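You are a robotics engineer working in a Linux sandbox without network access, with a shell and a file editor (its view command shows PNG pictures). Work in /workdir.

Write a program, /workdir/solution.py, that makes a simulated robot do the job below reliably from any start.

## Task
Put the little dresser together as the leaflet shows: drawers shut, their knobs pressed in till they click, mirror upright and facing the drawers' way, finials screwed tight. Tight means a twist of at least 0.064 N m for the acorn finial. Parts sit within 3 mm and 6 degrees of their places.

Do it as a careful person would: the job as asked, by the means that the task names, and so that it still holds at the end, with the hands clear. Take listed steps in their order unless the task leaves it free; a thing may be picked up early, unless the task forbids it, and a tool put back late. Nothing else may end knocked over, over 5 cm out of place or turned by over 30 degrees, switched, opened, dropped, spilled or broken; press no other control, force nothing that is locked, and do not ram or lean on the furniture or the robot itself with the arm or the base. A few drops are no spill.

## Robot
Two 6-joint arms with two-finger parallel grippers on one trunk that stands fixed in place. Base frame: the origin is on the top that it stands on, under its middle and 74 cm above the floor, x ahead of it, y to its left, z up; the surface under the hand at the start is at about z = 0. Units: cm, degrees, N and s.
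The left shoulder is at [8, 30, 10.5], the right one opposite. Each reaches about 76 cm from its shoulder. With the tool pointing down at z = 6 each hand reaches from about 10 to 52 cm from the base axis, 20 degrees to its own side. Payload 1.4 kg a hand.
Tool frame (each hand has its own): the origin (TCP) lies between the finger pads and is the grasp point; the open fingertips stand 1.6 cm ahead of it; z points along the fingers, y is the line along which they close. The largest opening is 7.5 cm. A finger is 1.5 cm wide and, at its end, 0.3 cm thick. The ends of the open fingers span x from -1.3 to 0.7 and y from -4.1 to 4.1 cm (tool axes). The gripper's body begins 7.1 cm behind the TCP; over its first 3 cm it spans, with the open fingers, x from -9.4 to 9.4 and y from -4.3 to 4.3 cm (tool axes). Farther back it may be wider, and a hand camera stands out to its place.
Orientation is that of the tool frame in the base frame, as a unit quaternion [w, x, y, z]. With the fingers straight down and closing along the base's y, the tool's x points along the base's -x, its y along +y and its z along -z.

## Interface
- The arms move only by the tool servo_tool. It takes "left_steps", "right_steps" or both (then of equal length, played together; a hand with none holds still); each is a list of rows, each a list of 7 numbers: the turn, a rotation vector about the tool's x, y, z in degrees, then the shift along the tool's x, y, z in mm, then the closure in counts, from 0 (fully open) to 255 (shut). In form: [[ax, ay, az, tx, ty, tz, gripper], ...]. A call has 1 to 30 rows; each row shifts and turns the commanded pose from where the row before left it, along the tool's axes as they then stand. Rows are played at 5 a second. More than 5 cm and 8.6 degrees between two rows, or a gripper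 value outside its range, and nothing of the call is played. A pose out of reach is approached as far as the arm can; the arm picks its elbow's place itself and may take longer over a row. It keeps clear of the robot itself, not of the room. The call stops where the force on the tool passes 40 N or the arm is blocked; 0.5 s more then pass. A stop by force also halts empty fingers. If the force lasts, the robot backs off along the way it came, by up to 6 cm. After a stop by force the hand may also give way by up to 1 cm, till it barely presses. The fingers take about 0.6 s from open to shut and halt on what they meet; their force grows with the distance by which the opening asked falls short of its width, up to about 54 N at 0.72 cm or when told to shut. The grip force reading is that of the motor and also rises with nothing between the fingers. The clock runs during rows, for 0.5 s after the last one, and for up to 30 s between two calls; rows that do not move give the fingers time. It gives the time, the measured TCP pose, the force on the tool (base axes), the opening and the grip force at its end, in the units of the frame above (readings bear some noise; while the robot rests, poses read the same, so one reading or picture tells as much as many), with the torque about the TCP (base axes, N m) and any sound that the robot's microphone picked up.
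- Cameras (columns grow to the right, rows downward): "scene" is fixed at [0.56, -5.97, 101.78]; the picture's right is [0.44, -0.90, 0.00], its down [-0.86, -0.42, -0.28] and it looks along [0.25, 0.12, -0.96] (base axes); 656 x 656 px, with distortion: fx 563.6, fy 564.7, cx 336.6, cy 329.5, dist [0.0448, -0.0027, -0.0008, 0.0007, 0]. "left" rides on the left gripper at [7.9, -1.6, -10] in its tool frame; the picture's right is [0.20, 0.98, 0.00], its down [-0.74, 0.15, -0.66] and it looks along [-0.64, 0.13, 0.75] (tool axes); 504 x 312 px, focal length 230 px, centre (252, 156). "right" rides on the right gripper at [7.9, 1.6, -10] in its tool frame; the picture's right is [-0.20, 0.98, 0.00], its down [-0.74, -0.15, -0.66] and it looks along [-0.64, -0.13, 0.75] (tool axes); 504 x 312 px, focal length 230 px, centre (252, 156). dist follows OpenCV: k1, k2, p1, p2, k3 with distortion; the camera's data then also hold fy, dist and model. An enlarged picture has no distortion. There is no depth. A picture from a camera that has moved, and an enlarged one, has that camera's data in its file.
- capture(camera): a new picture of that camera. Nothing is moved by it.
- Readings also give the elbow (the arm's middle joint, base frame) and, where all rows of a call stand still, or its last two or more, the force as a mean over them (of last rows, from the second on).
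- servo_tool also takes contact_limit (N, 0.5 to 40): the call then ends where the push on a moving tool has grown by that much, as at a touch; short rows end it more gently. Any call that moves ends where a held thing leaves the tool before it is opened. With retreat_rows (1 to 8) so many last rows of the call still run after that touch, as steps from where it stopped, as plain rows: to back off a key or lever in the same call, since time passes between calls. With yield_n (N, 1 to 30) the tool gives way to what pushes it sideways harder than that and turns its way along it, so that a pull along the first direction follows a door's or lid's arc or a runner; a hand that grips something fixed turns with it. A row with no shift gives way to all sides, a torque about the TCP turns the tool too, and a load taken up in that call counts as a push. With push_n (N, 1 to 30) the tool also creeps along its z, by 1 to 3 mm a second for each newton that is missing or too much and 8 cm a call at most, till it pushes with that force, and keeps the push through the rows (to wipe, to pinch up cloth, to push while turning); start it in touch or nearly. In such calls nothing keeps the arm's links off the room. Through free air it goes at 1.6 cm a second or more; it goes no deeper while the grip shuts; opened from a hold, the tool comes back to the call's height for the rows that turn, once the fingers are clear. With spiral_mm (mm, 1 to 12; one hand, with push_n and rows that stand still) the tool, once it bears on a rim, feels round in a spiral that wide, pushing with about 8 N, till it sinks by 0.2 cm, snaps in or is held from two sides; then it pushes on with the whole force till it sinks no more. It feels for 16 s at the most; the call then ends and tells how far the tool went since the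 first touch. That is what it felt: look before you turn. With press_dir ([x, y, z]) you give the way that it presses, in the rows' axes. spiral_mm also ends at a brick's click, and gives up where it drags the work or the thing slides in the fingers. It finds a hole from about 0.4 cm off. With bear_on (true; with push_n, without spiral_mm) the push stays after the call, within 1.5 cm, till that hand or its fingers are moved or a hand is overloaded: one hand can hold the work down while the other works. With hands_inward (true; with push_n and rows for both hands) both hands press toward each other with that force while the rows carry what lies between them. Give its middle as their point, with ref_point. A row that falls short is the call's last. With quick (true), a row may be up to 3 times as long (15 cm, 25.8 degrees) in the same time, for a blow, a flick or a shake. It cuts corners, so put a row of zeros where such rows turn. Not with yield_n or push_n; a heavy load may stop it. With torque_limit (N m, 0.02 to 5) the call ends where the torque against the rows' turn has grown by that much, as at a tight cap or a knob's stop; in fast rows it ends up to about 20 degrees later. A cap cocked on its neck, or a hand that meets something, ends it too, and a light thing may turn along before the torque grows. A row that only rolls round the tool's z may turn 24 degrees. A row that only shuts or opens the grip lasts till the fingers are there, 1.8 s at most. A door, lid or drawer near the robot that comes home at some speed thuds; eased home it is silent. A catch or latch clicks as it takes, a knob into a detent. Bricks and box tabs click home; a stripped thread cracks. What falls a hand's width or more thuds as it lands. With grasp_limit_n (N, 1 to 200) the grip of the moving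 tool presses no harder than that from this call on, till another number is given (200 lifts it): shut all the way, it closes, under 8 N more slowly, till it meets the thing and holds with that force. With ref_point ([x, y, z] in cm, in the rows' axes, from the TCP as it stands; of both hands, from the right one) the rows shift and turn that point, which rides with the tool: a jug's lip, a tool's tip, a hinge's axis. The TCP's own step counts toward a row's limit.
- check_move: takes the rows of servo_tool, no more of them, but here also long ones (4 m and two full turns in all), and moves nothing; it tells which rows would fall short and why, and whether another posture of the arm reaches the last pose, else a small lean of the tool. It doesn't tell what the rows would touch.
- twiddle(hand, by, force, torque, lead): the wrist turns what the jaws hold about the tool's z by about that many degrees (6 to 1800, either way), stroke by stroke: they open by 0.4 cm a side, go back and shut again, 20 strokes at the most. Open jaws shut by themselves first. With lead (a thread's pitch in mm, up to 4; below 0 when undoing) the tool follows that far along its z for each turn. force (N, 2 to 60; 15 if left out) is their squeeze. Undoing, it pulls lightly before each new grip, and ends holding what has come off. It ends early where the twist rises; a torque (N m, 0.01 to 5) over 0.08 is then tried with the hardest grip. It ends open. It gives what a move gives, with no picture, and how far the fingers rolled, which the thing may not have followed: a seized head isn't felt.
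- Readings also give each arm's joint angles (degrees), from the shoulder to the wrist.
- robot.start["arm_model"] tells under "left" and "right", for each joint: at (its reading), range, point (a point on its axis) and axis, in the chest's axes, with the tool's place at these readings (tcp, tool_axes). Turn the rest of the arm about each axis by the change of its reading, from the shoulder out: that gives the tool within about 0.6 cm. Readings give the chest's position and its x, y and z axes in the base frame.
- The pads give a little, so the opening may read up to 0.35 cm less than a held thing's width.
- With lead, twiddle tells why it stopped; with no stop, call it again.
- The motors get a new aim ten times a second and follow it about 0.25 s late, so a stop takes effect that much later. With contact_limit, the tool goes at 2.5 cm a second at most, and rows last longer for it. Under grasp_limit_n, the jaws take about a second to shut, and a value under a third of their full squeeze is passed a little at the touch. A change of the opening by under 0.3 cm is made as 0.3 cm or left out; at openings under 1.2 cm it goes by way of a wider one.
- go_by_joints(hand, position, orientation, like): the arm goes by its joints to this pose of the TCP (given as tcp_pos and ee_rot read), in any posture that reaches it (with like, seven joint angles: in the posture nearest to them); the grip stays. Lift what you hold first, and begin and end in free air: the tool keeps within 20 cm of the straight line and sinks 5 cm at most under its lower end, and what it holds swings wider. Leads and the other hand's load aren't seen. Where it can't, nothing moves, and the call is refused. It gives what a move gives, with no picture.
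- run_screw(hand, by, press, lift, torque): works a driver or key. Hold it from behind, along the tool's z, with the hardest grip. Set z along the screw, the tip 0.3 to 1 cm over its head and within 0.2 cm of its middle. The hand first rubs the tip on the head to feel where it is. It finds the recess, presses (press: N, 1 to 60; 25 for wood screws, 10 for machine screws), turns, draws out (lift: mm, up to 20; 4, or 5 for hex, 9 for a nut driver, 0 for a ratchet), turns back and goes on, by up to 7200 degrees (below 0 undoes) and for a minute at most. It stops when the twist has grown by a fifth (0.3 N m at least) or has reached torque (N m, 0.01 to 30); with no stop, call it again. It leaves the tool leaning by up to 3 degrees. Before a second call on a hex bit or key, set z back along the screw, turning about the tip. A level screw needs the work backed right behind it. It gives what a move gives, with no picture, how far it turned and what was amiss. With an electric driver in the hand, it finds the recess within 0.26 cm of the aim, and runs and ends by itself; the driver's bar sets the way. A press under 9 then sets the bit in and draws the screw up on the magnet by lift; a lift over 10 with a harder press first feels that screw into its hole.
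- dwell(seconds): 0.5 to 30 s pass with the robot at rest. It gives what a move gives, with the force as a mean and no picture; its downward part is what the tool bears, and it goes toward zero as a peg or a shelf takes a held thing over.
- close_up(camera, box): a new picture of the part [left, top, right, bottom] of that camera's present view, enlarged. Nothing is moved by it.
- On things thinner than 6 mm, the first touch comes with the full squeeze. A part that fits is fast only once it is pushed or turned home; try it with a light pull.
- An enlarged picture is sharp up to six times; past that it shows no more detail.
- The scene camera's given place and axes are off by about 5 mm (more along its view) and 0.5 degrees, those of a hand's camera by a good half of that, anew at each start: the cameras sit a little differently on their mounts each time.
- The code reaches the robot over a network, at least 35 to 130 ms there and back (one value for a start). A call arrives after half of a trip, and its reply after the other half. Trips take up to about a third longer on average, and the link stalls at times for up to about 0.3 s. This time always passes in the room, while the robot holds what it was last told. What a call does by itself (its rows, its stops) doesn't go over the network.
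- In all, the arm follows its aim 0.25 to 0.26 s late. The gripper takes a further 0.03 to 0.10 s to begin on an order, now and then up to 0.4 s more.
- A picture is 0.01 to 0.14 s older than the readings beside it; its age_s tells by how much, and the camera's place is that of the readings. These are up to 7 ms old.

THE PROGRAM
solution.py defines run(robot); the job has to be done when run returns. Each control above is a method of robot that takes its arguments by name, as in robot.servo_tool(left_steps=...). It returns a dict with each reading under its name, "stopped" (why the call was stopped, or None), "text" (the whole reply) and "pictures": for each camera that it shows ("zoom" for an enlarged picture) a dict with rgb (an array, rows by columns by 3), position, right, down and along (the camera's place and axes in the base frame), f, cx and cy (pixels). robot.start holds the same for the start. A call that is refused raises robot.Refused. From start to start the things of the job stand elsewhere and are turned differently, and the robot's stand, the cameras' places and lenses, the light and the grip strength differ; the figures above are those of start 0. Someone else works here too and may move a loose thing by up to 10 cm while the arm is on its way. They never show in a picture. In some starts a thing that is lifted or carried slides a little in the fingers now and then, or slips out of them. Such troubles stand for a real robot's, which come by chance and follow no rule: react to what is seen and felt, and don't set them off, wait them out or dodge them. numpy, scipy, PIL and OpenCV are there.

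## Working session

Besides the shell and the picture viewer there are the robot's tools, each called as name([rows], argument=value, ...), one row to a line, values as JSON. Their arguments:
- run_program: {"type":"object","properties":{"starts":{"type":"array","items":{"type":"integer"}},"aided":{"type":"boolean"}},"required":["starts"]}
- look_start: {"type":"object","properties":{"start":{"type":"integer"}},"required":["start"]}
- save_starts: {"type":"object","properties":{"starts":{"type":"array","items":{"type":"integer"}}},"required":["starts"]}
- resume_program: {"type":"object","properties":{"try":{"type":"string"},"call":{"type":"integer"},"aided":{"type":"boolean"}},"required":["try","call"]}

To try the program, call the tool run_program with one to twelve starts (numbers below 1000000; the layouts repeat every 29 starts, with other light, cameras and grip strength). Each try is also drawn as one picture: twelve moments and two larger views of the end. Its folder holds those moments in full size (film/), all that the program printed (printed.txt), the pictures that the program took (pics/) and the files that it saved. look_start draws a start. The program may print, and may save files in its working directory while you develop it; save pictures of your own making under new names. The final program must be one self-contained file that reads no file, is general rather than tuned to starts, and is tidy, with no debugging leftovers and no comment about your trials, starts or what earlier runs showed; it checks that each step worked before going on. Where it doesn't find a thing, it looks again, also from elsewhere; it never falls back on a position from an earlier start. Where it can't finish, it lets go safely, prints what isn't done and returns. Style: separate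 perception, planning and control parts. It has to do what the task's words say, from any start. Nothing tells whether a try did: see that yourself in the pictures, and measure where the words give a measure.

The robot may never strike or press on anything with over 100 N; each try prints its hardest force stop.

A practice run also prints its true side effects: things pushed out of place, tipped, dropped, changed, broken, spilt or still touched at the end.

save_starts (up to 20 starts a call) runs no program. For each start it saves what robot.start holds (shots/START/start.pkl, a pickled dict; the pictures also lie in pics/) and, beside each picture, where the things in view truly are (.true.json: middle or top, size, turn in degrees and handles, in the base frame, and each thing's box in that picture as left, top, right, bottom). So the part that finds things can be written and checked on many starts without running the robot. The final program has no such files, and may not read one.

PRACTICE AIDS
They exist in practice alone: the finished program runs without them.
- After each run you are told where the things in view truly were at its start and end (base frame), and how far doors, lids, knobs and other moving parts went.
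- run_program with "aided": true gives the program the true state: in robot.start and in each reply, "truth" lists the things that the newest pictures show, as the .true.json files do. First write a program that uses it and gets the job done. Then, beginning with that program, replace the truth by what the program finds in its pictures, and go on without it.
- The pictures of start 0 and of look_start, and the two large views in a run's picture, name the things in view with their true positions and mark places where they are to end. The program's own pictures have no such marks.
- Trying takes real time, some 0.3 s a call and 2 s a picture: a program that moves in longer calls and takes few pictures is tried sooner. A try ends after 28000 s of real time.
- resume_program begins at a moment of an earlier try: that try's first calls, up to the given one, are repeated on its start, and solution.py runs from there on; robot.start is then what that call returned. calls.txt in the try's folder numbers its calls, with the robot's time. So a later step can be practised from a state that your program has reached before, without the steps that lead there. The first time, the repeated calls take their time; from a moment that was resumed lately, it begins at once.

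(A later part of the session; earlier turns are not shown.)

```bash
cd /workdir; cat src/40_plan.py src/45_planner.py
```

```text
# ======================================================================================================
# Planning: kinematics, clearances and paths
# ======================================================================================================

DOWN = pose(axes=np.diag([-1.0, 1.0, -1.0]))
JOINTS = [0, 1, 3, 4, 5, 6]
SQUARE = np.array([0.0, 0.0, 90.0, 90.0, 90.0, 0.0])
JOINT_AXES = np.array([EZ, EY, EY, EY, EX, EZ])
OPEN, PAD_GIVE = 7.5, 0.35
MAST = np.array([((-9, -5.5, 0), (5.3, 5.5, 12)), ((-30, -3, 12), (0.5, 3, 90))], float)
FINGERTIP = np.array([-0.1, 0.0, 1.7])


def tool_at(position, heading, tilt=0.0):
    """Tool pose with the fingers down, then raised by tilt toward heading. The camera is on the other side."""
    return pose(position) @ turn(EZ, heading) @ turn(EY, -tilt) @ DOWN


class Kinematics:
    """One arm. Joint angles are counted from the square posture, about the axes JOINT_AXES."""

    def __init__(self, model, chest):
        at, points, axes = (np.array(model[key], float)[JOINTS] for key in ('at', 'point', 'axis'))
        motion, self.points, self.signs = np.eye(4), np.zeros((6, 3)), np.zeros(6)
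        for i in range(6):
            self.points[i] = apply(motion, points[i]) + chest
            self.signs[i] = np.sign(motion[:3, :3] @ axes[i] @ JOINT_AXES[i])
            motion = motion @ turn_about(points[i], axes[i], SQUARE[i] - at[i])
        self.points[:, 1] = self.points[0, 1]
        self.points[4, 0] = self.points[5, 0] = self.points[3, 0]
        self.tool = pose(apply(motion, model['tcp']) + chest) @ DOWN
        self.tool[1, 3] = self.points[0, 1]
        self.limits = np.sort((np.array(model['range'], float)[JOINTS] - SQUARE[:, None]) * self.signs[:, None], 1)

    def from_readings(self, angles):
        return (np.array(angles, float)[JOINTS] - SQUARE) * self.signs

    def links(self, joints):
        """For postures (n by 6), the motion of each link from the square posture (n by 6 by 4 by 4)."""
        joints = np.radians(np.atleast_2d(joints))
        steps = np.tile(np.eye(4), (len(joints), 6, 1, 1))
        for i, axis in enumerate(JOINT_AXES.argmax(1)):
            a, b = (axis + 1) % 3, (axis + 2) % 3
            steps[:, i, a, a] = steps[:, i, b, b] = np.cos(joints[:, i])
            steps[:, i, b, a], steps[:, i, a, b] = np.sin(joints[:, i]), -np.sin(joints[:, i])
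            steps[:, i, :3, 3] = self.points[i] - steps[:, i, :3, :3] @ self.points[i]
            if i:
                steps[:, i] = steps[:, i - 1] @ steps[:, i]
        return steps

    def forward(self, joints):
        tools = self.links(joints)[:, 5] @ self.tool
        return tools if np.ndim(joints) > 1 else tools[0]

    def jacobian(self, joints):
        """Shift (cm) and turn (radians) of the tool, in base axes, for each degree of each joint."""
        links = self.links(joints)[0]
        axes = np.einsum('iab,ib->ia', links[:, :3, :3], JOINT_AXES)
        points = np.einsum('iab,ib->ia', links[:, :3, :3], self.points) + links[:, :3, 3]
        return np.radians(np.c_[np.cross(axes, (links[5] @ self.tool)[:3, 3] - points), axes].T)

    def solve(self, tools):
        """The posture for each tool pose, whatever the joint limits; NaN where it is too far."""
        base, shoulder, elbow, pitch, wrist = self.points[:5]
        motion = np.asarray(tools) @ inverse(self.tool)
        centre = motion[..., :3, :3] @ wrist + motion[..., :3, 3] - base
        azimuth = np.arctan2(centre[..., 1], centre[..., 0])
        cos, sin = np.cos(azimuth)[..., None], np.sin(azimuth)[..., None]
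        row_x = cos * motion[..., 0, :3] + sin * motion[..., 1, :3]
        row_y = cos * motion[..., 1, :3] - sin * motion[..., 0, :3]
        slope = np.arctan2(row_x[..., 2], motion[..., 2, 2])
        drop = pitch[2] - wrist[2]
        out = np.hypot(centre[..., 0], centre[..., 1]) + drop * np.sin(slope) - (shoulder - base)[0]
        up = centre[..., 2] + drop * np.cos(slope) - (shoulder - base)[2]
        upper, fore = norm(elbow - shoulder), norm(pitch - elbow)
        bend = (out ** 2 + up ** 2 - upper ** 2 - fore ** 2) / (2 * upper * fore)
        bend = np.arccos(np.where(np.abs(bend) < 1, bend, np.nan))
        lean = np.arctan2(out, up) - np.arctan2(fore * np.sin(bend), upper + fore * np.cos(bend))
        bend = bend - np.arctan2((pitch - elbow)[0], (pitch - elbow)[2])
        return wrap(np.degrees(np.stack([azimuth, lean, bend, slope - lean - bend, -np.arcsin(np.clip(row_y[..., 2], -1, 1)),
                                         np.arctan2(row_y[..., 0], row_y[..., 1])], -1)))

    def nearest(self, tools, offset=0.0):
        """Postures within the joint limits for some tool poses. Where need be, the tool leans to keep its place."""
        tools = np.array(tools)
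        for _ in range(4):
            wanted = self.solve(tools)
            joints = np.clip(wanted, self.limits[:, 0] + offset + 1.5, self.limits[:, 1] + offset - 1.5)
            if not (np.abs(joints - wanted) > 0.1).any():
                break
            tools[:, :3, :3] = self.forward(joints)[:, :3, :3]
        return joints

    def slack(self, joints):
        """Degrees left to the nearest joint limit; below zero if the posture is impossible."""
        room = np.minimum(joints - self.limits[:, 0], self.limits[:, 1] - joints).min(-1)
        return np.where(np.isnan(room), -99.0, room)


def beads(start, end, count, radius):
    return np.c_[np.linspace(start, end, count), np.full(count, radius)]


def finger_beads(gap):
    """Spheres that fill both fingers, in the tool's frame."""
    rows = []
    for z, back, count, thick in ((1.45, -0.7, 4, 0.32), (0.9, -1.25, 4, 0.42), (0.3, -1.85, 5, 0.52), (-0.4, -2.5, 5, 0.64),
                                  (-1.2, -3.2, 5, 0.85), (-2.1, -4.1, 5, 1.2), (-3.2, -5.3, 5, 1.7), (-4.7, -8.2, 6, 2.3)):
        for side in (-1, 1):
            y = side * (gap + thick) / 2
            rows.append(beads((0.65 - thick / 2, y, z), (back + thick / 3, y, z), count, thick / 2))
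    return np.vstack(rows)


def gripper_beads(gap, camera_y):
    """Spheres that fill the gripper's body and its camera, in the tool's frame."""
    width = max(3.1, gap / 2 + 1.4)
    return np.vstack([beads((-0.5, y, -6.6), (-8.3, y, -6.6), 5, 1.45) for y in np.linspace(-width, width, 5)]
                     + [beads((-4.4, 0, -10), (-4.4, 0, -13), 2, 3.6), beads((-8.4, 0, -9.5), (-8.4, 0, -9.5), 1, 2.2),
                        beads((0, 0.3 * camera_y, -11.5), (6.5, camera_y, -11.2), 5, 1.1),
                        beads((8.7, 1.1 * camera_y, -10.9), (8.7, 1.1 * camera_y, -10.9), 1, 2.1)])


def moved_beads(frames, spheres):
    """Spheres (m by 4) carried by frames (n by 4 by 4), as n by m by 4."""
    result = np.empty((len(frames), len(spheres), 4))
    result[..., :3] = spheres[:, :3] @ frames[:, :3, :3].transpose(0, 2, 1) + frames[:, None, :3, 3]
    result[..., 3] = spheres[:, 3]
    return result


def bead_gaps(a, b):
    """Least gap between two sets of spheres, for each of n postures."""
    squares = np.sum(a[..., :3] ** 2, -1)[..., :, None] + np.sum(b[..., :3] ** 2, -1)[..., None, :]
    apart = np.sqrt(np.maximum(squares - 2 * a[..., :3] @ np.swapaxes(b[..., :3], -1, -2), 0))
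    return ((apart - b[..., None, :, 3]).min(-1) - a[..., 3]).min(-1)


def box_gaps(spheres, obstacles, horizon=2.5):
    """Least gap between spheres (n by m by 4) and the obstacles, each a pose with boxes (k by low, high by 3)."""
    centres, radii = np.ascontiguousarray(spheres[..., :3].reshape(-1, 3).T), spheres[..., 3].ravel()
    gaps, reach = np.full(len(radii), horizon), radii + horizon
    for frame, boxes in obstacles:
        local = frame[:3, :3].T @ centres - (frame[:3, 3] @ frame[:3, :3])[:, None]
        low, high = boxes[:, 0].T[..., None], boxes[:, 1].T[..., None]
        near = np.flatnonzero(np.maximum(low.min(1) - local, local - high.max(1)).max(0) < reach)
        if len(near):
            beyond = np.maximum(low - local[:, None, near], local[:, None, near] - high)
            apart = np.sqrt(np.sum(np.maximum(beyond, 0) ** 2, 0)) + np.minimum(beyond.max(0), 0)
            gaps[near] = np.minimum(gaps[near], apart.min(0) - radii[near])
    return gaps.reshape(spheres.shape[:2]).min(1)


class Body:
    """The room that one arm takes up."""

    def __init__(self, kinematics, camera_y):
        self.kinematics, self.camera_y = kinematics, camera_y
        base, shoulder, elbow, pitch, wrist = kinematics.points[:5]
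        self.parts = [(0, np.vstack([beads(base - 3 * EZ, base, 2, 4.3), beads(shoulder, shoulder, 1, 4.8)])),
                      (1, beads(shoulder + 5 * EZ, elbow - 4 * EZ, 6, 3.7)),
                      (2, np.vstack([beads(elbow, elbow + (3, 0, 5), 2, 5.2), beads(elbow + (8, 0, 6), pitch, 6, 3.8)])),
                      (3, np.vstack([beads(wrist + 4.5 * EX, wrist + 7.3 * EX, 2, 3.8), beads(wrist, pitch + (4, 0, -2), 2, 3.8)]))]

    def spheres(self, joints, gap):
        """Spheres of the arm, of the gripper's body and of the fingers, and the tool's poses."""
        links = self.kinematics.links(joints)
        tools = links[:, 5] @ self.kinematics.tool
        arm = np.concatenate([moved_beads(links[:, link], spheres) for link, spheres in self.parts], 1)
        return arm, moved_beads(tools, gripper_beads(gap, self.camera_y)), moved_beads(tools, finger_beads(gap)), tools


class Room:
    """What one arm has to keep clear of, for a given opening and load.

    The robot guards itself by its readings, which lie an offset from the truth; guarded are the spheres that it sees."""

    def __init__(self, body, obstacles, others, gap, load, touchable, offset, guarded):
        self.body, self.obstacles, self.others, self.gap, self.load = body, obstacles, others, gap, load
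        self.touchable, self.offset, self.guarded = touchable, offset, guarded

    def clearance(self, joints):
        """Least gap for each posture. The arm and the gripper's body are asked for more than fingers and load."""
        joints = np.atleast_2d(joints)
        slack = self.body.kinematics.slack(joints - self.offset)
        result = np.minimum(slack, -1.0)
        valid = slack >= 0
        if valid.any():
            arm, gripper, fingers, tools = self.body.spheres(joints[valid], self.gap)
            if self.load is not None:
                fingers = np.concatenate([fingers, moved_beads(tools, self.load)], 1)
            hand, bulk = np.concatenate([gripper, fingers[:, ::3]], 1), np.concatenate([arm[:, 3:], gripper], 1)
            result[valid] = np.min([box_gaps(bulk, self.obstacles + self.touchable) - 0.3, box_gaps(fingers, self.obstacles),
                                    bead_gaps(hand, arm[:, :9]) + 0.3,
                                    bead_gaps(np.concatenate([arm, hand], 1), self.others) - 0.3], 0)
            valid &= result > 0
        if valid.any():
            read = np.concatenate(self.body.spheres(joints[valid] - self.offset, self.gap)[:2], 1)
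            gaps = np.minimum(bead_gaps(read, self.guarded) - 0.5, box_gaps(read, [(np.eye(4), MAST)]))
            result[valid] = np.minimum(result[valid], 1.0 + 1.5 * gaps)
        return result

    def roughly(self, joints):
        """A quick upper limit to the clearance, from the far corners of the gripper alone."""
        corners = np.array([(0, 0, 1.3, 0.3), (8.7, self.body.camera_y, -10.9, 2.0), (-8.3, 0, -6.6, 1.4), (-4.4, 0, -19, 3.5)])
        spheres = moved_beads(self.body.kinematics.forward(joints), corners)
        return np.minimum(box_gaps(spheres, self.obstacles), bead_gaps(spheres, self.others[::2]))

    def between(self, a, b, step=1.2):
        """Postures on the straight way through joint space, about a step (cm) apart."""
        count = int(np.abs(b - a) @ [0.8, 0.8, 0.6, 0.5, 0.35, 0.2] / step / 1.4) + 2
        return np.linspace(a, b, count)

    def passable(self, a, b, margin):
        postures = self.between(a, b)
        return all(len(part) == 0 or self.clearance(part).min() >= margin for part in (postures[3::6], postures))

    def path(self, start, goal, margin):
        """Postures that lead from start to goal by straight moves with a margin all round, or None."""
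        lines = []
        for end in (start, goal):
            way_out = self.way_out(end, margin)
            if way_out is None:
                return None
            lines.append([end] + list(self._line(end, np.linspace(0, 1, int(norm(way_out) + 1.99))[1:, None] * way_out)))
        middle = self._search(lines[0][-1], lines[1][-1], margin - 0.05)
        return None if middle is None else lines[0][:-1] + middle + lines[1][-2::-1]

    def _line(self, joints, shifts):
        kinematics = self.body.kinematics
        tools = np.tile(kinematics.forward(joints), (len(shifts), 1, 1))
        tools[:, :3, 3] += shifts
        return kinematics.nearest(tools, self.offset)

    def way_out(self, joints, margin, least=0.0, sideways=True):
        """A short straight shift of the tool from a tight place to one with the margin, or None."""
        here = self.clearance(joints)[0]
        if here >= margin and not least:
            return np.zeros(3)
        back = -self.body.kinematics.forward(joints)[:3, 2]
        directions = [back, EZ, unit(back + EZ)] + [unit(EZ * up + flat(0, 0, 0, a)[:3, 0]) for up in (1, 0) for a in range(0, 360, 45)]
        lengths, best = np.arange(0.5, 9, 0.5), (np.inf, None)
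        for index, direction in enumerate(directions):
            if index == 3 and (best[0] < 8 or not sideways):
                break
            gaps = self.clearance(self._line(joints, lengths[:, None] * direction))
            free = (gaps >= margin) & (lengths >= least)
            if free.any():
                end = int(np.argmax(free))
                cost = np.sum(np.maximum(margin - gaps[:end], 0)) + 30 * max(0, min(here, 0.5) - gaps[:end + 1].min())
                if cost < best[0]:
                    best = cost, direction * lengths[end]
        return best[1]

    def retreat(self, joints, least):
        """The shift that draws the fingers off a thing, backward or upward."""
        backs = (self.way_out(joints, margin, least, False) for margin in (1.6, 0.8, 0.1))
        return next((back for back in backs if back is not None), -4 * self.body.kinematics.forward(joints)[:3, 2])

    def _search(self, start, goal, margin):
        if self.passable(start, goal, margin):
            return [start, goal]
        detours = [[self._line(end, [rise * EZ])[0] for end in (start, goal)] for rise in (4, 8, 12, 17)]
        detours += [[end + share * np.array([0, -14, -12, -10, 0, 0]) for end in (start, goal)] for share in (0.5, 1.0)]
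        for first, second in detours + list(itertools.product(*zip(*detours[1::2]))):
            way = [start, first, second, goal]
            if self.clearance([first, second]).min() >= margin and all(self.passable(a, b, margin) for a, b in zip(way, way[1:])):
                return self._shortened(way, margin)
< truncated lines 270-331 >
...rt, self.end = score, hand, grip, start, end


class Planner:
    """Chooses grips, viewpoints and routes among the things on the bench."""

    SPARE = 1.4

    def __init__(self, bench):
        self.bench, self.hands = bench, bench.link.hands

    def obstacles(self, without=()):
        bench, held = self.bench, [hand.load for hand in self.hands]
        found = [(np.eye(4), FURNITURE), (bench.board.pose, BACKDROP)]
        if not bench.chest.known:
            found.append((bench.board.pose, np.array([((-18, -17, 0), (18, 15, 9.5))], float)))
        return found + [(part.pose, part.kind.boxes) for part in bench.known() if part not in without and part not in held]

    def room(self, hand, gap=None, without=(), touchable=(), alone=False):
        """The room for a hand as it is now. With alone, it is empty and the other arm is taken to be out of the way."""
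        others, guarded = (hand.other.body.parts[0][1],) * 2 if alone else (hand.other.bulk(), hand.other.as_read())
        load = None if alone or not hand.load else moved_beads(hand.load.local[None], hand.load.kind.beads)[0]
        return Room(hand.body, self.obstacles(tuple(without) + tuple(touchable)), others, hand.gap if gap is None else gap,
                    load, [(part.pose, part.kind.boxes) for part in touchable], hand.offset, guarded)

    def rate(self, hand, part, grips, frames, present=False, ample=0.6):
        """How well each grip suits each of some poses of the part; below zero, not at all. Present, it lies there now."""
        tools = np.array(frames)[None] @ np.array([grip.tool for grip in grips]).reshape(-1, 1, 4, 4)
        joints = hand.kinematics.solve(tools)
        slack = hand.kinematics.slack(joints - hand.offset)
        widths = np.broadcast_to(np.array([grip.width for grip in grips])[:, None], slack.shape)
        scores = np.full(slack.shape, -99.0)
        for width in np.unique(widths):
            chosen = (widths == width) & (slack > 3) & (tools[..., 2, 2] < 0.1)
            if chosen.any():
                room = self.room(hand, width + self.SPARE, alone=True, without=[part] * (not present or part.kind.turned))
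                gaps = room.clearance(joints[chosen])
                if present:
                    fingers = moved_beads(tools[chosen], finger_beads(width - PAD_GIVE))
                    gaps = np.minimum(gaps, box_gaps(fingers, self.obstacles([part])))
                scores[chosen] = np.where(gaps > 0.05, 3 + 0.6 * np.minimum(gaps / ample, 1) + np.minimum(slack[chosen], 15) / 30, -99)
        far = np.linalg.norm(tools[..., :2, 3] - hand.kinematics.points[0, :2], axis=-1)
        return scores - part.kind.turned * tools[..., 2, 1] ** 2 - 0.15 * (1 + tools[..., 2, 2]) - far / 60

    @staticmethod
    def spun(part, frame, lying):
        """The poses that are as good as a given one. A turned part that lies is taken from its sides."""
        if not part.kind.turned:
            return [frame]
        if not lying or abs(frame[2, 2]) > 0.9:
            return [frame @ turn(EZ, spin) for spin in range(0, 360, 15)]
        level = np.degrees(np.arctan2(frame[2, 1], frame[2, 0]))
        return [frame @ turn(EZ, level + half + lean) for half in (0, 180) for lean in (0, -15, 15, -30, 30)]

    def choose(self, part, ends, hands, start=None, setting_down=False, liking=None):
        """The best way to take a part from where it lies, or from a start, through other poses with one grip; or None."""
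        best = None
        for hand in hands:
            starts = self.spun(part, part.pose if start is None else start, True)
            taking = self.rate(hand, part, part.kind.grips, starts, start is None)
            usable = np.flatnonzero(taking.max(1) > 0)
            lifted = self.rate(hand, part, [part.kind.grips[i] for i in usable], [shift(z=LIFT) @ frame for frame in starts], ample=1.6)
            taking = np.minimum(taking[usable], lifted)
            grips, taking = [part.kind.grips[i] for i in usable[taking.max(1) > 0]], taking[taking.max(1) > 0]
            variants = [self.spun(part, end, setting_down) for end in ends]
            total = np.min([self.rate(hand, part, grips, frames) for frames in variants], 0)
            for index, variant in zip(*np.nonzero(total > 0)):
                grip, end = grips[index], variants[-1][variant]
                score = total[index, variant] + taking[index].max() - grip.cost + (liking(end @ grip.tool) if liking else 0)
                if best is None or score > best.score:
                    best = Choice(score, hand, grip, starts[taking[index].argmax()], end)
        return best

    def pick_corner(self, hand, seat):
        """Lets that corner of a held part lead which suits the arm best."""
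        def ease(lean):
            seat.lean = lean
            joints = hand.kinematics.solve(seat.tool(seat.depth + 0.6, 1, 1))
            return hand.kinematics.slack(joints - hand.offset) + 5 * min(room.clearance(joints)[0], 1)

        room = self.room(hand, alone=True)
        seat.lean = max([seat.lean * (a, b, 1) for a in (1, -1) for b in (1, -1)], key=ease)

    def swing(self, hand, part, frame, tools, gap):
        """The widest clockwise swing about a turned part at a pose, with one of some grips: the tool's poses in its frame."""
        room, best = self.room(hand, gap, without=[part], alone=True), []
        for tool in tools:
            poses = np.array([turn(EZ, -spin) @ tool for spin in range(0, 360, 5)])
            joints = hand.kinematics.solve(frame @ poses)
            free = (hand.kinematics.slack(joints - hand.offset) > 6) & (np.abs(joints[:, 4]) < 70)
            free[free] = room.clearance(joints[free]) > 0.3
            for start in np.flatnonzero(free & ~np.roll(free, 1)):
                count = int(np.argmin(np.roll(free, -start)))
                best = max(best, list(np.roll(poses, -start, 0)[:count]), key=len)
        return best

    def station(self, part, ends, hands):
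        """How to move a part to a place from which one of some hands can bring it to its ends; or None."""
        bench, best = self.bench, (0, None)
        others = [(other.pose, other.kind.boxes) for other in bench.known() if other not in (part, bench.board)]
        places = [bench.board.pose @ home for kind, home, *_ in KIT if kind is part.kind]
        for place in places:
            if box_gaps(moved_beads(place[None], part.kind.beads), others)[0] < 0.5 or distance(place, part.pose)[0] < 1:
                continue
            second = self.choose(part, ends, hands, start=place)
            first = second and self.choose(part, [shift(z=3) @ place, place], self.hands, setting_down=True)
            if first and min(first.score, second.score) > best[0]:
                best = min(first.score, second.score), first
        return best[1]

    def vantage(self, hand, points, spheres=np.zeros((2, 0, 4)), **wishes):
        """A posture, clear of some spheres, from which a hand's camera sees some points; or None."""
        target, kinematics = np.mean(points, 0), hand.kinematics
        bearing = np.degrees(np.arctan2(*(target - kinematics.points[0])[1::-1]))
        turns = np.array([turn(EZ, bearing + heading) @ turn(EX, lean) @ tool_at((0, 0, 0), 0, tilt)
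                          for heading in range(-120, 121, 15) for lean in (-30, 0, 30) for tilt in range(-30, 61, 15)])
        spots = apply(hand.camera.local, [far * unit((right, down, 1)) for far in (18, 22, 27, 34)
                                          for right in (-0.5, 0, 0.5) for down in (-0.38, -0.15)])
        tools = np.repeat(turns, len(spots), 0)
        tools[:, :3, 3] = target - np.einsum('nab,mb->nma', turns[:, :3, :3], spots).reshape(-1, 3)
        joints = np.vstack([hand.posture, kinematics.solve(tools)])
        moves = np.abs(joints - hand.posture).max(1)
        return self._best_view(hand, self.room(hand), joints, 0.15 * (moves < 0.1) - moves / 300, points, spheres, **wishes)

    def brace(self, hand, seat, spheres, blind=2.0, across=None):
        """A posture in which a hand's shut fingers bear on the chest's top and its camera sees a seat.

        For a seat in the front, the fingers stand behind it, so that a push there cannot turn the chest."""
        chest, frontal = self.bench.chest, abs(seat.way_in[2]) < 0.5
        line = apply(inverse(chest.pose), seat.entry)[0] * frontal
        spots = [(line + aside, y, CHEST_TOP) for aside in (0, -2.5, 2.5, -5, 5, -8, 8, -10, 10) for y in (-3.5, -1.5, 0.3, 3.4, 4.5)
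                 if abs(line + aside) < (10.5 if y < -1 or y > 4 else 6) and (frontal or y < -1)]
        turns = [turn(EZ, heading) @ turn(EX, lean) @ tool_at((0, 0, 0), 0, tilt) for heading in range(0, 360, 15)
                 for lean in range(-30, 31, 10) for tilt in range(-30, 31, 10)]
        tools = np.array([chest.pose @ pose(spot) @ turned @ pose(-FINGERTIP) for spot in spots for turned in turns])
        joints = hand.kinematics.solve(tools)
        scores = -0.3 * frontal * np.repeat(np.abs(np.array(spots)[:, 0] - line), len(turns)) - 4 * (1 + tools[:, 2, 2])
        scores[hand.kinematics.slack(joints - hand.offset) < 9] = np.nan
        room, spheres = self.room(hand, 0.0, touchable=[chest]), (spheres[0], spheres[1] + (0, 0, 0, 1.0))
        return self._best_view(hand, room, joints, scores, seat.landmarks(), spheres, across, seat.way_in if frontal else None, blind)

    def _best_view(self, hand, room, joints, scores, points, spheres, across=None, toward=None, blind=9.0):
        """Of some postures with their scores, the free one with the best view of some points.

        The view is better near, at right angles to across and along toward. Blind is the cost of none at all."""
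        points, kinematics = np.asarray(points), hand.kinematics
        room.others, room.guarded = np.vstack([room.others, spheres[0]]), np.vstack([room.guarded, spheres[1]])
        usable = (kinematics.slack(joints) > 3) & (np.abs(joints[:, 0]) < 100) & (joints[:, 1] > -35) & np.isfinite(scores)
        usable[usable] = room.roughly(joints[usable]) > 1.8
        joints, scores = joints[usable], scores[usable]
        tools = kinematics.forward(joints)
        cameras = tools @ hand.camera.local
        rays = points.mean(0) - cameras[:, :3, 3]
        far, rays = np.linalg.norm(rays, axis=1), unit(rays)
        right, down, ahead = np.einsum('nab,nma->bnm', cameras[:, :3, :3], points - cameras[:, None, :3, 3])
        outside = (np.abs(right) > 0.8 * ahead) | (np.abs(down + 0.2 * ahead) > 0.36 * ahead)
        scores = scores - far / 14 - blind * outside.mean(1)
        scores += (0 if across is None else -1.5 * (rays @ unit(across)) ** 2) + (0 if toward is None else 1.5 * rays @ unit(toward))
        order, best = np.argsort(-scores)[:1500], (-np.inf, None)
        screens, fingers = np.vstack([*hand.other.spheres(), spheres[0]]), finger_beads(room.gap)
        for batch in np.array_split(order, len(order) // 80 + 1):
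            if len(batch) and scores[batch[0]] > best[0]:
                for index in batch[room.clearance(joints[batch]) > 1.6][::2]:
                    if scores[index] > best[0]:
                        hiding = np.vstack([screens, moved_beads(tools[index, None], fingers)[0]])
                        best = max(best, (scores[index] + 2.5 * (self._seen(cameras[index, :3, 3], points, hiding) - 1), index))
        return None if best[1] is None else joints[best[1]]

    def _seen(self, eye, points, screens):
        """The share of the points that nothing hides from an eye."""
        far, rays = np.linalg.norm(points - eye, axis=1), unit(points - eye)
        standing = [part for part in self.bench.known() if part not in [hand.load for hand in self.hands]]
        return np.mean(np.minimum(cast(standing, eye, rays)[0] + 0.5, screened(screens, eye, rays)) > far)

    def chest_route(self):
        """Poses that lead the chest, clear of the kit, to where both arms can work on it; none if it is there."""
        bench, board = self.bench, self.bench.board.pose
        local = inverse(board) @ bench.chest.pose
        now = np.r_[local[:2, 3], yaw_of(local)]
        ahead = float(np.clip(apply(inverse(board), (35, board[1, 3], 0))[1], -3, 7))
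        outline = np.array([(x, y, 1.5, 0) for x in np.linspace(-11.4, 11.4, 17) for y in np.linspace(-5.7, 5.7, 9)
                            if abs(x) > 11 or abs(y) > 5.5])
        obstacles = [(part.pose, part.kind.boxes) for part in bench.known() if part is not bench.chest]
        small = [(part.pose, part.kind.boxes) for part in bench.finials if part.known]

        def frames(states):
            return np.array([board @ flat(x, y, BOARD_TOP, yaw) for x, y, yaw in states])

        def leg(a, b):
            return list(np.linspace(a, b, int(max(norm(b[:2] - a[:2]) / 0.7, abs(b[2] - a[2]) / 4)) + 2)[1:])

        def cramped(states):
            return 10 * np.sum(1.2 - box_gaps(moved_beads(frames(states), outline), obstacles, 1.2))

        def unhandy(state):
            return 0.3 * abs(state[0]) + cramped([state]) + 4 - box_gaps(moved_beads(frames([state]), outline), small)[0]

        goal = min((np.array([x, ahead, 0.0]) for x in (0, -1, -2, -3)), key=unhandy)
        if abs(now[2]) < 6 and abs(now[0] - goal[0]) < 2 and -0.8 < now[1] - goal[1] < 2 and unhandy(now) < unhandy(goal) + 1.5:
            return []
        routes = []
        for yaw in {0.0, 360.0 * np.sign(now[2]) * (abs(now[2]) > 140)}:
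            for x, y in itertools.product((-3, -1.5, 0, 1.5), (-3, 0, 3)):
                for share in (0.0, 0.4):
                    marks = [now, np.r_[x, y, now[2] + share * (yaw - now[2]) / 2], np.r_[x, y, yaw - share * (yaw - now[2]) / 2],
                             np.r_[goal[:2], yaw]]
                    routes.append(sum((leg(a, b) for a, b in zip(marks, marks[1:])), []))
            routes.append(leg(now, np.r_[goal[:2], yaw]))
        return list(frames(min(routes, key=lambda states: len(states) + 2 * cramped(states[::2]))))

    def drag(self, route):
        """The hand and grip that can lead the chest farthest along a route, with the poses that it reaches."""
        chest, best = self.bench.chest, (0, None)
        grips = [grip for grip in chest.kind.grips if grip.tool[2, 2] < -0.999 and grip.tool[2, 3] > 9.3]
        for hand, grip in itertools.product(self.hands, grips):
            joints = hand.kinematics.solve(np.array([chest.pose] + route) @ grip.tool)
            gaps = self.room(hand, grip.width + self.SPARE, without=[chest], alone=True).clearance(joints)
            slack = hand.kinematics.slack(joints - hand.offset)
            count = int(np.argmin(np.r_[(gaps > 1.0) & (slack > 5), False])) - 1
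            score = count + min(gaps[:count + 1].min(initial=9), 3) / 6 + min(slack[:count + 1].min(initial=40), 40) / 80
            if count > 0 and score > best[0]:
                best = score, Choice(score, hand, grip, chest.pose, route[:count])
        return best[1]
```

```bash
cd /workdir; sed -n 268,314p src/40_plan.py; sed -n 1,18p src/45_planner.py; cat src/50_control.py
```

```text
            if self.clearance([first, second]).min() >= margin and all(self.passable(a, b, margin) for a, b in zip(way, way[1:])):
                return self._shortened(way, margin)
        random = np.random.default_rng(0)
        low = np.minimum(start, goal) - [25, 30, 30, 35, 25, 30]
        high = np.maximum(start, goal) + [25, 15, 15, 10, 25, 30]
        trees = [[[start]], [[goal]]]
        for count in range(300):
            grown, other = trees[count % 2], trees[1 - count % 2]
            aim = random.uniform(low, high)
            branch = min(grown, key=lambda way: norm(way[-1] - aim))
            postures = self.between(branch[-1], aim)[1:]
            blocked = np.flatnonzero(self.clearance(postures) < margin + 0.1)
            reached = blocked[0] - 2 if len(blocked) else len(postures) - 1
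            if reached < 0:
                continue
            grown.append(branch + [postures[reached]])
            partner = min(other, key=lambda way: norm(way[-1] - postures[reached]))
            if self.passable(postures[reached], partner[-1], margin):
                way = grown[-1] + partner[::-1]
                return self._shortened(way[::-1] if count % 2 else way, margin)
        return None

    def _shortened(self, way, margin):
        result, index = [way[0]], 0
        while index < len(way) - 1:
            index = next(k for k in range(len(way) - 1, index, -1) if k == index + 1 or self.passable(way[index], way[k], margin))
            result.append(way[index])
        return result


def paced(kinematics, way, pace):
    """Postures, one for each row, along a way through joint space; they slow down at its corners and its ends."""
    steps = np.diff(way, axis=0)
    ways = unit(steps)
    corners = [0] + [i + 1 for i in range(len(steps) - 1) if ways[i] @ ways[i + 1] < 0.85] + [len(steps)]
    rows = []
    for first, last in zip(corners, corners[1:]):
        dense = np.vstack([way[first]] + [np.linspace(way[i], way[i + 1], 4)[1:] for i in range(first, last)])
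        tools = kinematics.forward(dense)
        cosines = (np.einsum('nab,nab->n', tools[1:, :3, :3], tools[:-1, :3, :3]) - 1) / 2
        lengths = np.max([np.linalg.norm(np.diff(tools[:, :3, 3], axis=0), axis=1) / 3.2,
                          np.degrees(np.arccos(np.clip(cosines, -1, 1))) / 6.0, np.abs(np.diff(dense, axis=0)).max(1) / 6.0], 0)
        total = np.r_[0, np.cumsum(lengths + 1e-9)]
        times = np.linspace(0, 1, int(total[-1] / pace) + 3)[1:]
        marks = total[-1] * (0.3 * times + 0.7 * times ** 2 * (3 - 2 * times))
        rows += list(np.column_stack([np.interp(marks, total, column) for column in dense.T]))
    return np.array(rows)


LIFT = 3.2
REST = np.array([0.0, -28.0, 22.0, -24.0, 0.0, 0.0])

# The table, the arms' foot plates and the wall in the base frame; what stands behind the board in its frame.
FURNITURE = np.vstack([MAST, [((-30, -90, -9), (110, 90, 0)), ((-1, 20, 0), (13, 40, 1)), ((-1, -40, 0), (13, -20, 1)),
                              ((-30, 45, 0), (110, 90, 90))]])
BACKDROP = np.array([((-50, 15.8, 0), (-10, 40, 11.5))]
                    + [((-12, 15.8 + step, 0), (48, 40, 2.67 * (step + 1))) for step in range(10)], float)


class Choice:
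    """A hand, a grip, and the part's poses when it is taken and when it is let go."""

    def __init__(self, score, hand, grip, start, end):
        self.score, self.hand, self.grip, self.start, self.end = score, hand, grip, start, end



# ======================================================================================================
# Control: moving soft arms exactly
# ======================================================================================================

STIFFNESS = np.radians([80.0, 80.0, 80.0, 10.0, 10.0, 10.0])


class Trouble(Exception):
    """A step did not work."""


class Blocked(Trouble):
    """The robot has cut a move short."""


class Guarded(Blocked):
    """The robot has cut a move short to keep clear of itself."""


class Offsets:
    """How far the true joint angles lie from their readings, in a state of posture, travel and push.

    A Gaussian process with shares for the joints' zeros, the arm's footing, bending, play and give under load."""

    ZEROS, BENDING, PLAY, GIVE = np.array([1.5, 1.5, 1.5, 1.5, 1.5, 2.0]), 0.33, 0.13, 0.07
    FOOTING = np.r_[0.65, 0.65, 0.5, np.radians([0.5, 0.5, 0.5])]

    def __init__(self, kinematics):
        self.kinematics, self.samples, self.rest = kinematics, [], np.zeros(6)

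    def state(self, joints, travel, push):
        """Rows of joint values: the three given, then what each error of the footing amounts to."""
        lever = pose(self.kinematics.points[0] - self.kinematics.forward(joints)[:3, 3])
        footing = np.linalg.lstsq(self.kinematics.jacobian(joints), twist_matrix(lever) * self.FOOTING, rcond=1e-3)[0]
        return np.vstack([joints, travel, push, footing.T])

    def _kernel(self, a, b):
        apart = a[:, None, :3] - b[None, :, :3]
        near = np.exp(-0.5 * np.sum((apart[:, :, 0] / (35, 30, 30, 35, 35, 70)) ** 2, 2))
        values = self.ZEROS ** 2 + self.BENDING ** 2 * near[..., None] + self.PLAY ** 2 * np.exp(-np.abs(apart[:, :, 1]) / 1.5)
        values += self.GIVE ** 2 * a[:, None, 2] * b[None, :, 2] * np.exp(-np.abs(apart[:, :, 2]) / 6)
        blocks = np.einsum('abi,ij->aibj', values, np.eye(6)) + np.einsum('aki,bkj->aibj', a[:, 3:], b[:, 3:])
        return blocks.reshape(6 * len(a), 6 * len(b))

    def predict(self, state):
        mean, prior = self.rest - self.GIVE * state[2], self._kernel(state[None], state[None])
        if not self.samples:
            return mean, prior
        cross = self._kernel(state[None], self.states)
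        return mean + cross @ self.weights, prior - cross @ self.precision @ cross.T

    def learn(self, state, before, after):
        """Keeps what a picture added, given the mean and covariance before and after it."""
        (mean, cov), (new_mean, new_cov) = before, after
        information = np.linalg.inv(new_cov) - np.linalg.inv(cov)
        pull = np.linalg.solve(new_cov, new_mean) - np.linalg.solve(cov, mean) + information @ (self.GIVE * state[2])
        fading = np.linalg.inv(np.eye(6) + information * 0.03 ** 2)
        information, pull = fading @ information, fading @ pull
        if self.samples and norm(self.samples[-1][0][:3] - state[:3]) < 0.3:
            _, earlier, earlier_pull = self.samples.pop()
            information, pull = information + earlier, pull + earlier_pull
        self.samples.append((state, information, pull))
        if len(self.samples) > 30:
            postures = np.array([sample[0][0] for sample in self.samples])
            self.samples.pop(int(np.argmin([np.abs(postures[i + 1:] - postures[i]).max(1).min() for i in range(26)])))
        self.states, information = np.array([s[0] for s in self.samples]), block_diag(*[s[1] for s in self.samples])
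        gain = np.linalg.inv(np.eye(len(information)) + information @ self._kernel(self.states, self.states))
        self.weights, self.precision = gain @ np.concatenate([s[2] for s in self.samples]), gain @ information
        self.rest = self.rest + new_mean - self.predict(state)[0]


class Leads:
    """How far a command has to run ahead of each joint: its sag, and its friction in the way that it moves."""

    def __init__(self):
        self.values = np.c_[np.zeros(6), (0.4, 0.75, 0.9, 1.0, 0.8, 0.85)]
        self.cov = np.tile(np.diag([0.5 ** 2, 0.2 ** 2]), (6, 1, 1))

    @property
    def friction(self):
        return self.values[:, 1]

    def lead(self, ways):
        return self.values[:, 0] + self.friction * ways

    def unsettle(self, degrees):
        self.cov[:, 0, 0] += degrees ** 2

    def learn(self, joint, way, lead):
        row = np.array([1.0, way])
        gain = self.cov[joint] @ row / (row @ self.cov[joint] @ row + 0.15 ** 2)
        self.values[joint] += gain * np.clip(lead - row @ self.values[joint], -1.5, 1.5)
        self.cov[joint] -= np.outer(gain, row @ self.cov[joint]) - np.diag([0.05 ** 2, 0.02 ** 2])


class Link:
    """The robot's calls. Every reply brings both hands up to date."""

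    def __init__(self, robot):
        self.robot, self.sounds = robot, []
        self.left, self.right = self.hands = [Hand(self, side, robot.start) for side in ('left', 'right')]

    def call(self, name, **arguments):
        try:
            reply = getattr(self.robot, name)(**arguments)
        except self.robot.Refused as refusal:
            raise Trouble(f'{name} was refused: {refusal}') from refusal
        for hand in self.hands:
            hand.read(reply)
        self.sounds += re.findall(r'\w+', str(reply.get('heard') or '').lower())
        return reply

    def heard(self, *words):
        return any(word in self.sounds for word in words)

    def picture(self, camera, box=None):
        if box is None:
            return self.call('capture', camera=camera)['pictures'][camera]
        return self.call('close_up', camera=camera, box=[float(side) for side in box])['pictures']['zoom']

    def play(self, commands, **options):
        """Plays lists of commanded postures, one for each hand that moves."""
        aims = {hand: hand.aims(postures) for hand, postures in commands.items()}
        count = max(len(poses) for poses in aims.values())
        for start in range(0, count - 1, 30):
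            chunks = {hand: (poses + poses[-1:] * count)[start:min(start + 31, count)] for hand, poses in aims.items()}
            reply = self.call('servo_tool', **{hand.side + '_steps': hand.rows(poses) for hand, poses in chunks.items()}, **options)
            short = re.search(r'row (\d+): ([^;]*); short by ([\d.]+) cm and ([\d.]+) deg', str(reply.get('text', '')))
            for hand, poses in chunks.items():
                hand.command = poses[-1]
                hand.locate()
                if reply.get('stopped'):
                    hand.aim_anew(hand.kinematics.forward(hand.joints))
                elif short and 'meet' in short[2]:
                    ends = poses[int(short[1]) - 1:int(short[1]) + 1]
                    missing = np.max(np.array(short.groups()[2:], float) / np.maximum(distance(*ends), 1e-3))
                    hand.aim_anew(blend(*ends, 1 - min(missing, 1)))
                elif short:
                    hand.aim_anew(hand.command if np.abs(hand.push).max() < 5 else hand.kinematics.forward(hand.joints))
            if reply.get('stopped'):
                raise Blocked(f'a move was stopped: {reply["stopped"]}')
            if short and ('meet' in short[2] or float(short[3]) > 1):
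                raise Guarded(f'a move was cut short: {short[2]}')


class Hand:
    """One arm. Postures and poses that it is given are true ones; it allows for its offsets, sag and friction."""

    def __init__(self, link, side, start):
        self.link, self.side = link, side
        self.kinematics = Kinematics(start['arm_model'][side], np.array(start['chest position']))
        self.offsets, self.leads, self.travel, self.closure = Offsets(self.kinematics), Leads(), np.zeros(6), 0
        self.joints = self.kinematics.from_readings(start[side + '_joint angles'])
        self.node, self.gap, self.load = Node(side + ' hand'), None, None
        self.command, self.bracing, self.bent = self.kinematics.forward(self.joints), None, np.zeros(6)
        self.read(start)
        self.camera = Node(side + ' camera', inverse(self.command) @ camera_pose(start['pictures'][side]), parent=self.node)
        self.camera.doubt(0.2, 0.3)
        self.body = Body(self.kinematics, self.camera.local[1, 3])

    @property
    def other(self):
        return self.link.right if self is self.link.left else self.link.left

    @property
    def pose(self):
        return self.node.pose

    @property
    def posture(self):
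        return self.joints + self.offset

    def read(self, reply):
        if self.side + '_joint angles' not in reply:
            return
        joints = self.kinematics.from_readings(reply[self.side + '_joint angles'])
        gap = float(reply[self.side + '_finger_gap'])
        if gap != self.gap:
            self.gap, self.node.shape = gap, finger_shape(gap)
        self.travel = self.travel + np.abs(joints - self.joints)
        self.joints = joints
        self.locate()

    @property
    def push(self):
        """By how much each joint's command leads beyond what friction explains."""
        lead = np.nan_to_num(self.kinematics.solve(self.command) - self.joints - self.leads.lead(0))
        return lead - np.clip(lead, -self.leads.friction, self.leads.friction)

    @property
    def state(self):
        return self.offsets.state(self.joints, self.travel, self.push)

    def locate(self):
        self.offset, self.offset_cov = self.offsets.predict(self.state)
        self.node.local = self.kinematics.forward(self.posture)
        jacobian = self._tool_jacobian()
        self.node.cov = jacobian @ self.offset_cov @ jacobian.T

    def distrust(self):
        """Widens the doubt about its pose, until the next reading."""
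        self.offset_cov, self.node.cov = 6 * self.offset_cov, 6 * self.node.cov

    def _tool_jacobian(self):
        axes = self.pose[:3, :3].T
        return block_diag(axes, axes) @ self.kinematics.jacobian(self.posture)

    def learn(self, cov):
        """Takes in the pose that a fit has given the hand's node."""
        back = np.linalg.inv(self._tool_jacobian())
        after = self.offset + back @ difference(self.kinematics.forward(self.posture), self.pose), back @ cov @ back.T
        self.offsets.learn(self.state, (self.offset, self.offset_cov), after)
        self.locate()

    def reach(self, tool):
        """The posture for a pose of the tool, or the nearest that the joints allow."""
        return self.kinematics.nearest([tool], self.offset)[0]

    def spheres(self):
        """The arm with the gripper's body, and the fingers."""
        arm, gripper, fingers, _ = self.body.spheres(self.posture[None], self.gap)
        return np.vstack([arm[0], gripper[0]]), fingers[0]

    def as_read(self):
        """The arm with the gripper's body where the robot takes them to be, and where they are commanded."""
        postures = np.array([self.joints] + [self.kinematics.solve(self.command)] * bool(self.push.any()))
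        return np.concatenate(self.body.spheres(postures, self.gap)[:2], 1).reshape(-1, 4)

    def bulk(self):
        """Spheres that fill all of it, with its load."""
        arm, fingers = self.spheres()
        load = moved_beads(self.load.pose[None], self.load.kind.beads)[0, ::3] if self.load else np.zeros((0, 4))
        return np.vstack([arm, fingers[::2], load])

    def aims(self, postures):
        """Commanded poses, from the present one through some postures, at most a row apart."""
        aims, limits = [self.command], self.kinematics.limits
        for goal in self.kinematics.forward(np.clip(np.atleast_2d(postures), limits[:, 0] + 0.3, limits[:, 1] - 0.3)):
            cm, degrees = distance(aims[-1], goal)
            aims += [blend(aims[-1], goal, share) for share in np.linspace(0, 1, int(max(cm / 4.8, degrees / 8.4)) + 2)[1:]]
        return aims

    def rows(self, aims):
        steps = [difference(a, b) for a, b in zip(aims, aims[1:])]
        return [np.r_[np.degrees(step[3:]), 10 * step[:3]].tolist() + [self.closure] for step in steps]

    def aim_anew(self, command):
        """Gives the command as a whole pose, for the robot has changed it on the way."""
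        self.command = command
        self.locate()
        self.leads.unsettle(1.0)
        orientation = np.roll(Rotation.from_matrix(command[:3, :3]).as_quat(), 1)
        with contextlib.suppress(Trouble):
            self.link.call('go_by_joints', hand=self.side, position=command[:3, 3].tolist(), orientation=orientation.tolist())

    def bending(self, force, point=None):
        """The lead of each joint that makes the tool press with a force (N, base axes) at a point."""
        arm = np.zeros(3) if point is None else point - self.pose[:3, 3]
        return np.degrees(self.kinematics.jacobian(self.posture).T @ np.r_[force, np.cross(arm, force)]) / 100 / STIFFNESS

    def commands(self, postures):
        """Commands that make the joints pass through true postures, and the way that each joint moves."""
        shares = np.linspace(0, 1, len(postures))[:, None]
        moved = np.abs(np.diff(np.vstack([self.posture, postures]), axis=0)).sum(0)
        final = self.offsets.predict(self.offsets.state(postures[-1] - self.offset, self.travel + moved, self.push))[0]
        aims = postures - self.offset - shares * (final - self.offset)
        padded = np.vstack([self.joints, aims, aims[-1]])
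        ways = np.clip((padded[2:] - padded[:-2]) / 0.02, -1, 1) * (moved > 0.1)
        ways[-1] = ways[max(len(ways) - 2, 0)]
        staying = np.clip(self.kinematics.solve(self.command), *(self.joints + self.leads.lead(way) for way in (-0.6, 0.6)))
        return np.where(moved > 0.1, aims + self.leads.lead(ways), staying), ways

    def follow(self, way, pace=1.0, free=True):
        """Goes along a list of postures. A move through free air also teaches the leads."""
        postures = paced(self.kinematics, np.vstack([self.posture, way]), pace)
        commands, ways = self.commands(postures)
        start, wanted, self.bent = self.joints, postures[-1] - self.posture, np.zeros(6)
        self.link.play({self: np.vstack([commands, commands[-1]])})
        if free and np.abs(self.push).max() > 3.5:
            self.aim_anew(self.kinematics.forward(self.joints + self.leads.lead(0)))
            raise Blocked(f'something holds the {self.side} arm back')
        if free:
            self.leads.unsettle(min(0.4, 0.1 + 0.01 * norm(self.joints - start)))
            steady = np.all(ways[-4:] * ways[-1] > 0.5, 0) & (np.abs(wanted) > 0.1)
            for joint in np.flatnonzero(steady):
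                self.leads.learn(joint, np.sign(ways[-1, joint]), commands[-1, joint] - self.joints[joint])

    def line(self, *tools):
        """Postures along straight lines through tool poses."""
        line = [self.pose]
        for tool in tools:
            cm, degrees = distance(line[-1], tool)
            line += [blend(line[-1], tool, share) for share in np.linspace(0, 1, int(max(cm, degrees / 4)) + 2)[1:]]
        way = self.kinematics.nearest(line[1:], self.offset)
        if not np.isfinite(way).all() or distance(self.kinematics.forward(way[-1]), tools[-1])[0] > 1.5:
            raise Trouble('a pose is out of reach')
        return way

    def glide(self, *tools, pace=0.25, free=True):
        self.follow(self.line(*tools), pace, free)

    def settle(self, tool, point=None, tolerance=0.08, tries=4):
        """Glides to a pose, and again while a point that rides with the tool (base frame, as it will lie) is off."""
        local = np.zeros(3) if point is None else apply(inverse(tool), point)
        for _ in range(tries):
            if norm(apply(self.pose, local) - apply(tool, local)) < tolerance and distance(self.pose, tool)[1] < 1.2:
                break
            self.glide(tool)

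    def pressing(self, tool, force, point, sway=0.0, rows=8):
        """Commands that go to a pose while the push at a point grows to a force. Sway circles it sideways."""
        shares = np.linspace(0, 1, rows + 1)[1:]
        across = unit(np.cross(force, (0.8, 0.1, 0.6)))
        angles, radii = np.arange(rows) * np.radians(55), sway * np.minimum(np.minimum(3 * shares, 6 * (1 - shares)), 1)
        circle = radii[:, None] * (np.outer(np.cos(angles), across) + np.outer(np.sin(angles), np.cross(unit(force), across)))
        tools = [pose(aside) @ blend(self.pose, tool, min(2 * share, 1)) for aside, share in zip(circle, shares)]
        before, self.bent = self.bent, self.bending(force, point)
        return self.commands(self.kinematics.nearest(tools, self.offset))[0] + before + np.outer(shares, self.bent - before)

    def press(self, *arguments, **options):
        commands = self.pressing(*arguments, **options)
        self.link.play({self: np.vstack([commands, commands[-1]])})

    def easing(self):
        """Commands that take the push off every joint."""
        now, slack, self.bent = self.kinematics.solve(self.command), self.joints + self.leads.lead(0), np.zeros(6)
        return np.linspace(now, slack, int(np.abs(slack - now).max() / 2.5) + 3)[1:]

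    def relax(self):
        self.link.play({self: self.easing()})

    def set_gap(self, gap, force=None):
        """Opens or shuts the fingers, pressing no harder than force."""
        self.closure = int(np.clip(round((1 - (gap + 0.04) / OPEN) * 255), 0, 255)) if gap > 0 else 255
        options = {} if force is None else {'grasp_limit_n': force}
        self.link.play({self: [self.kinematics.solve(self.command)] * 2}, **options)
```

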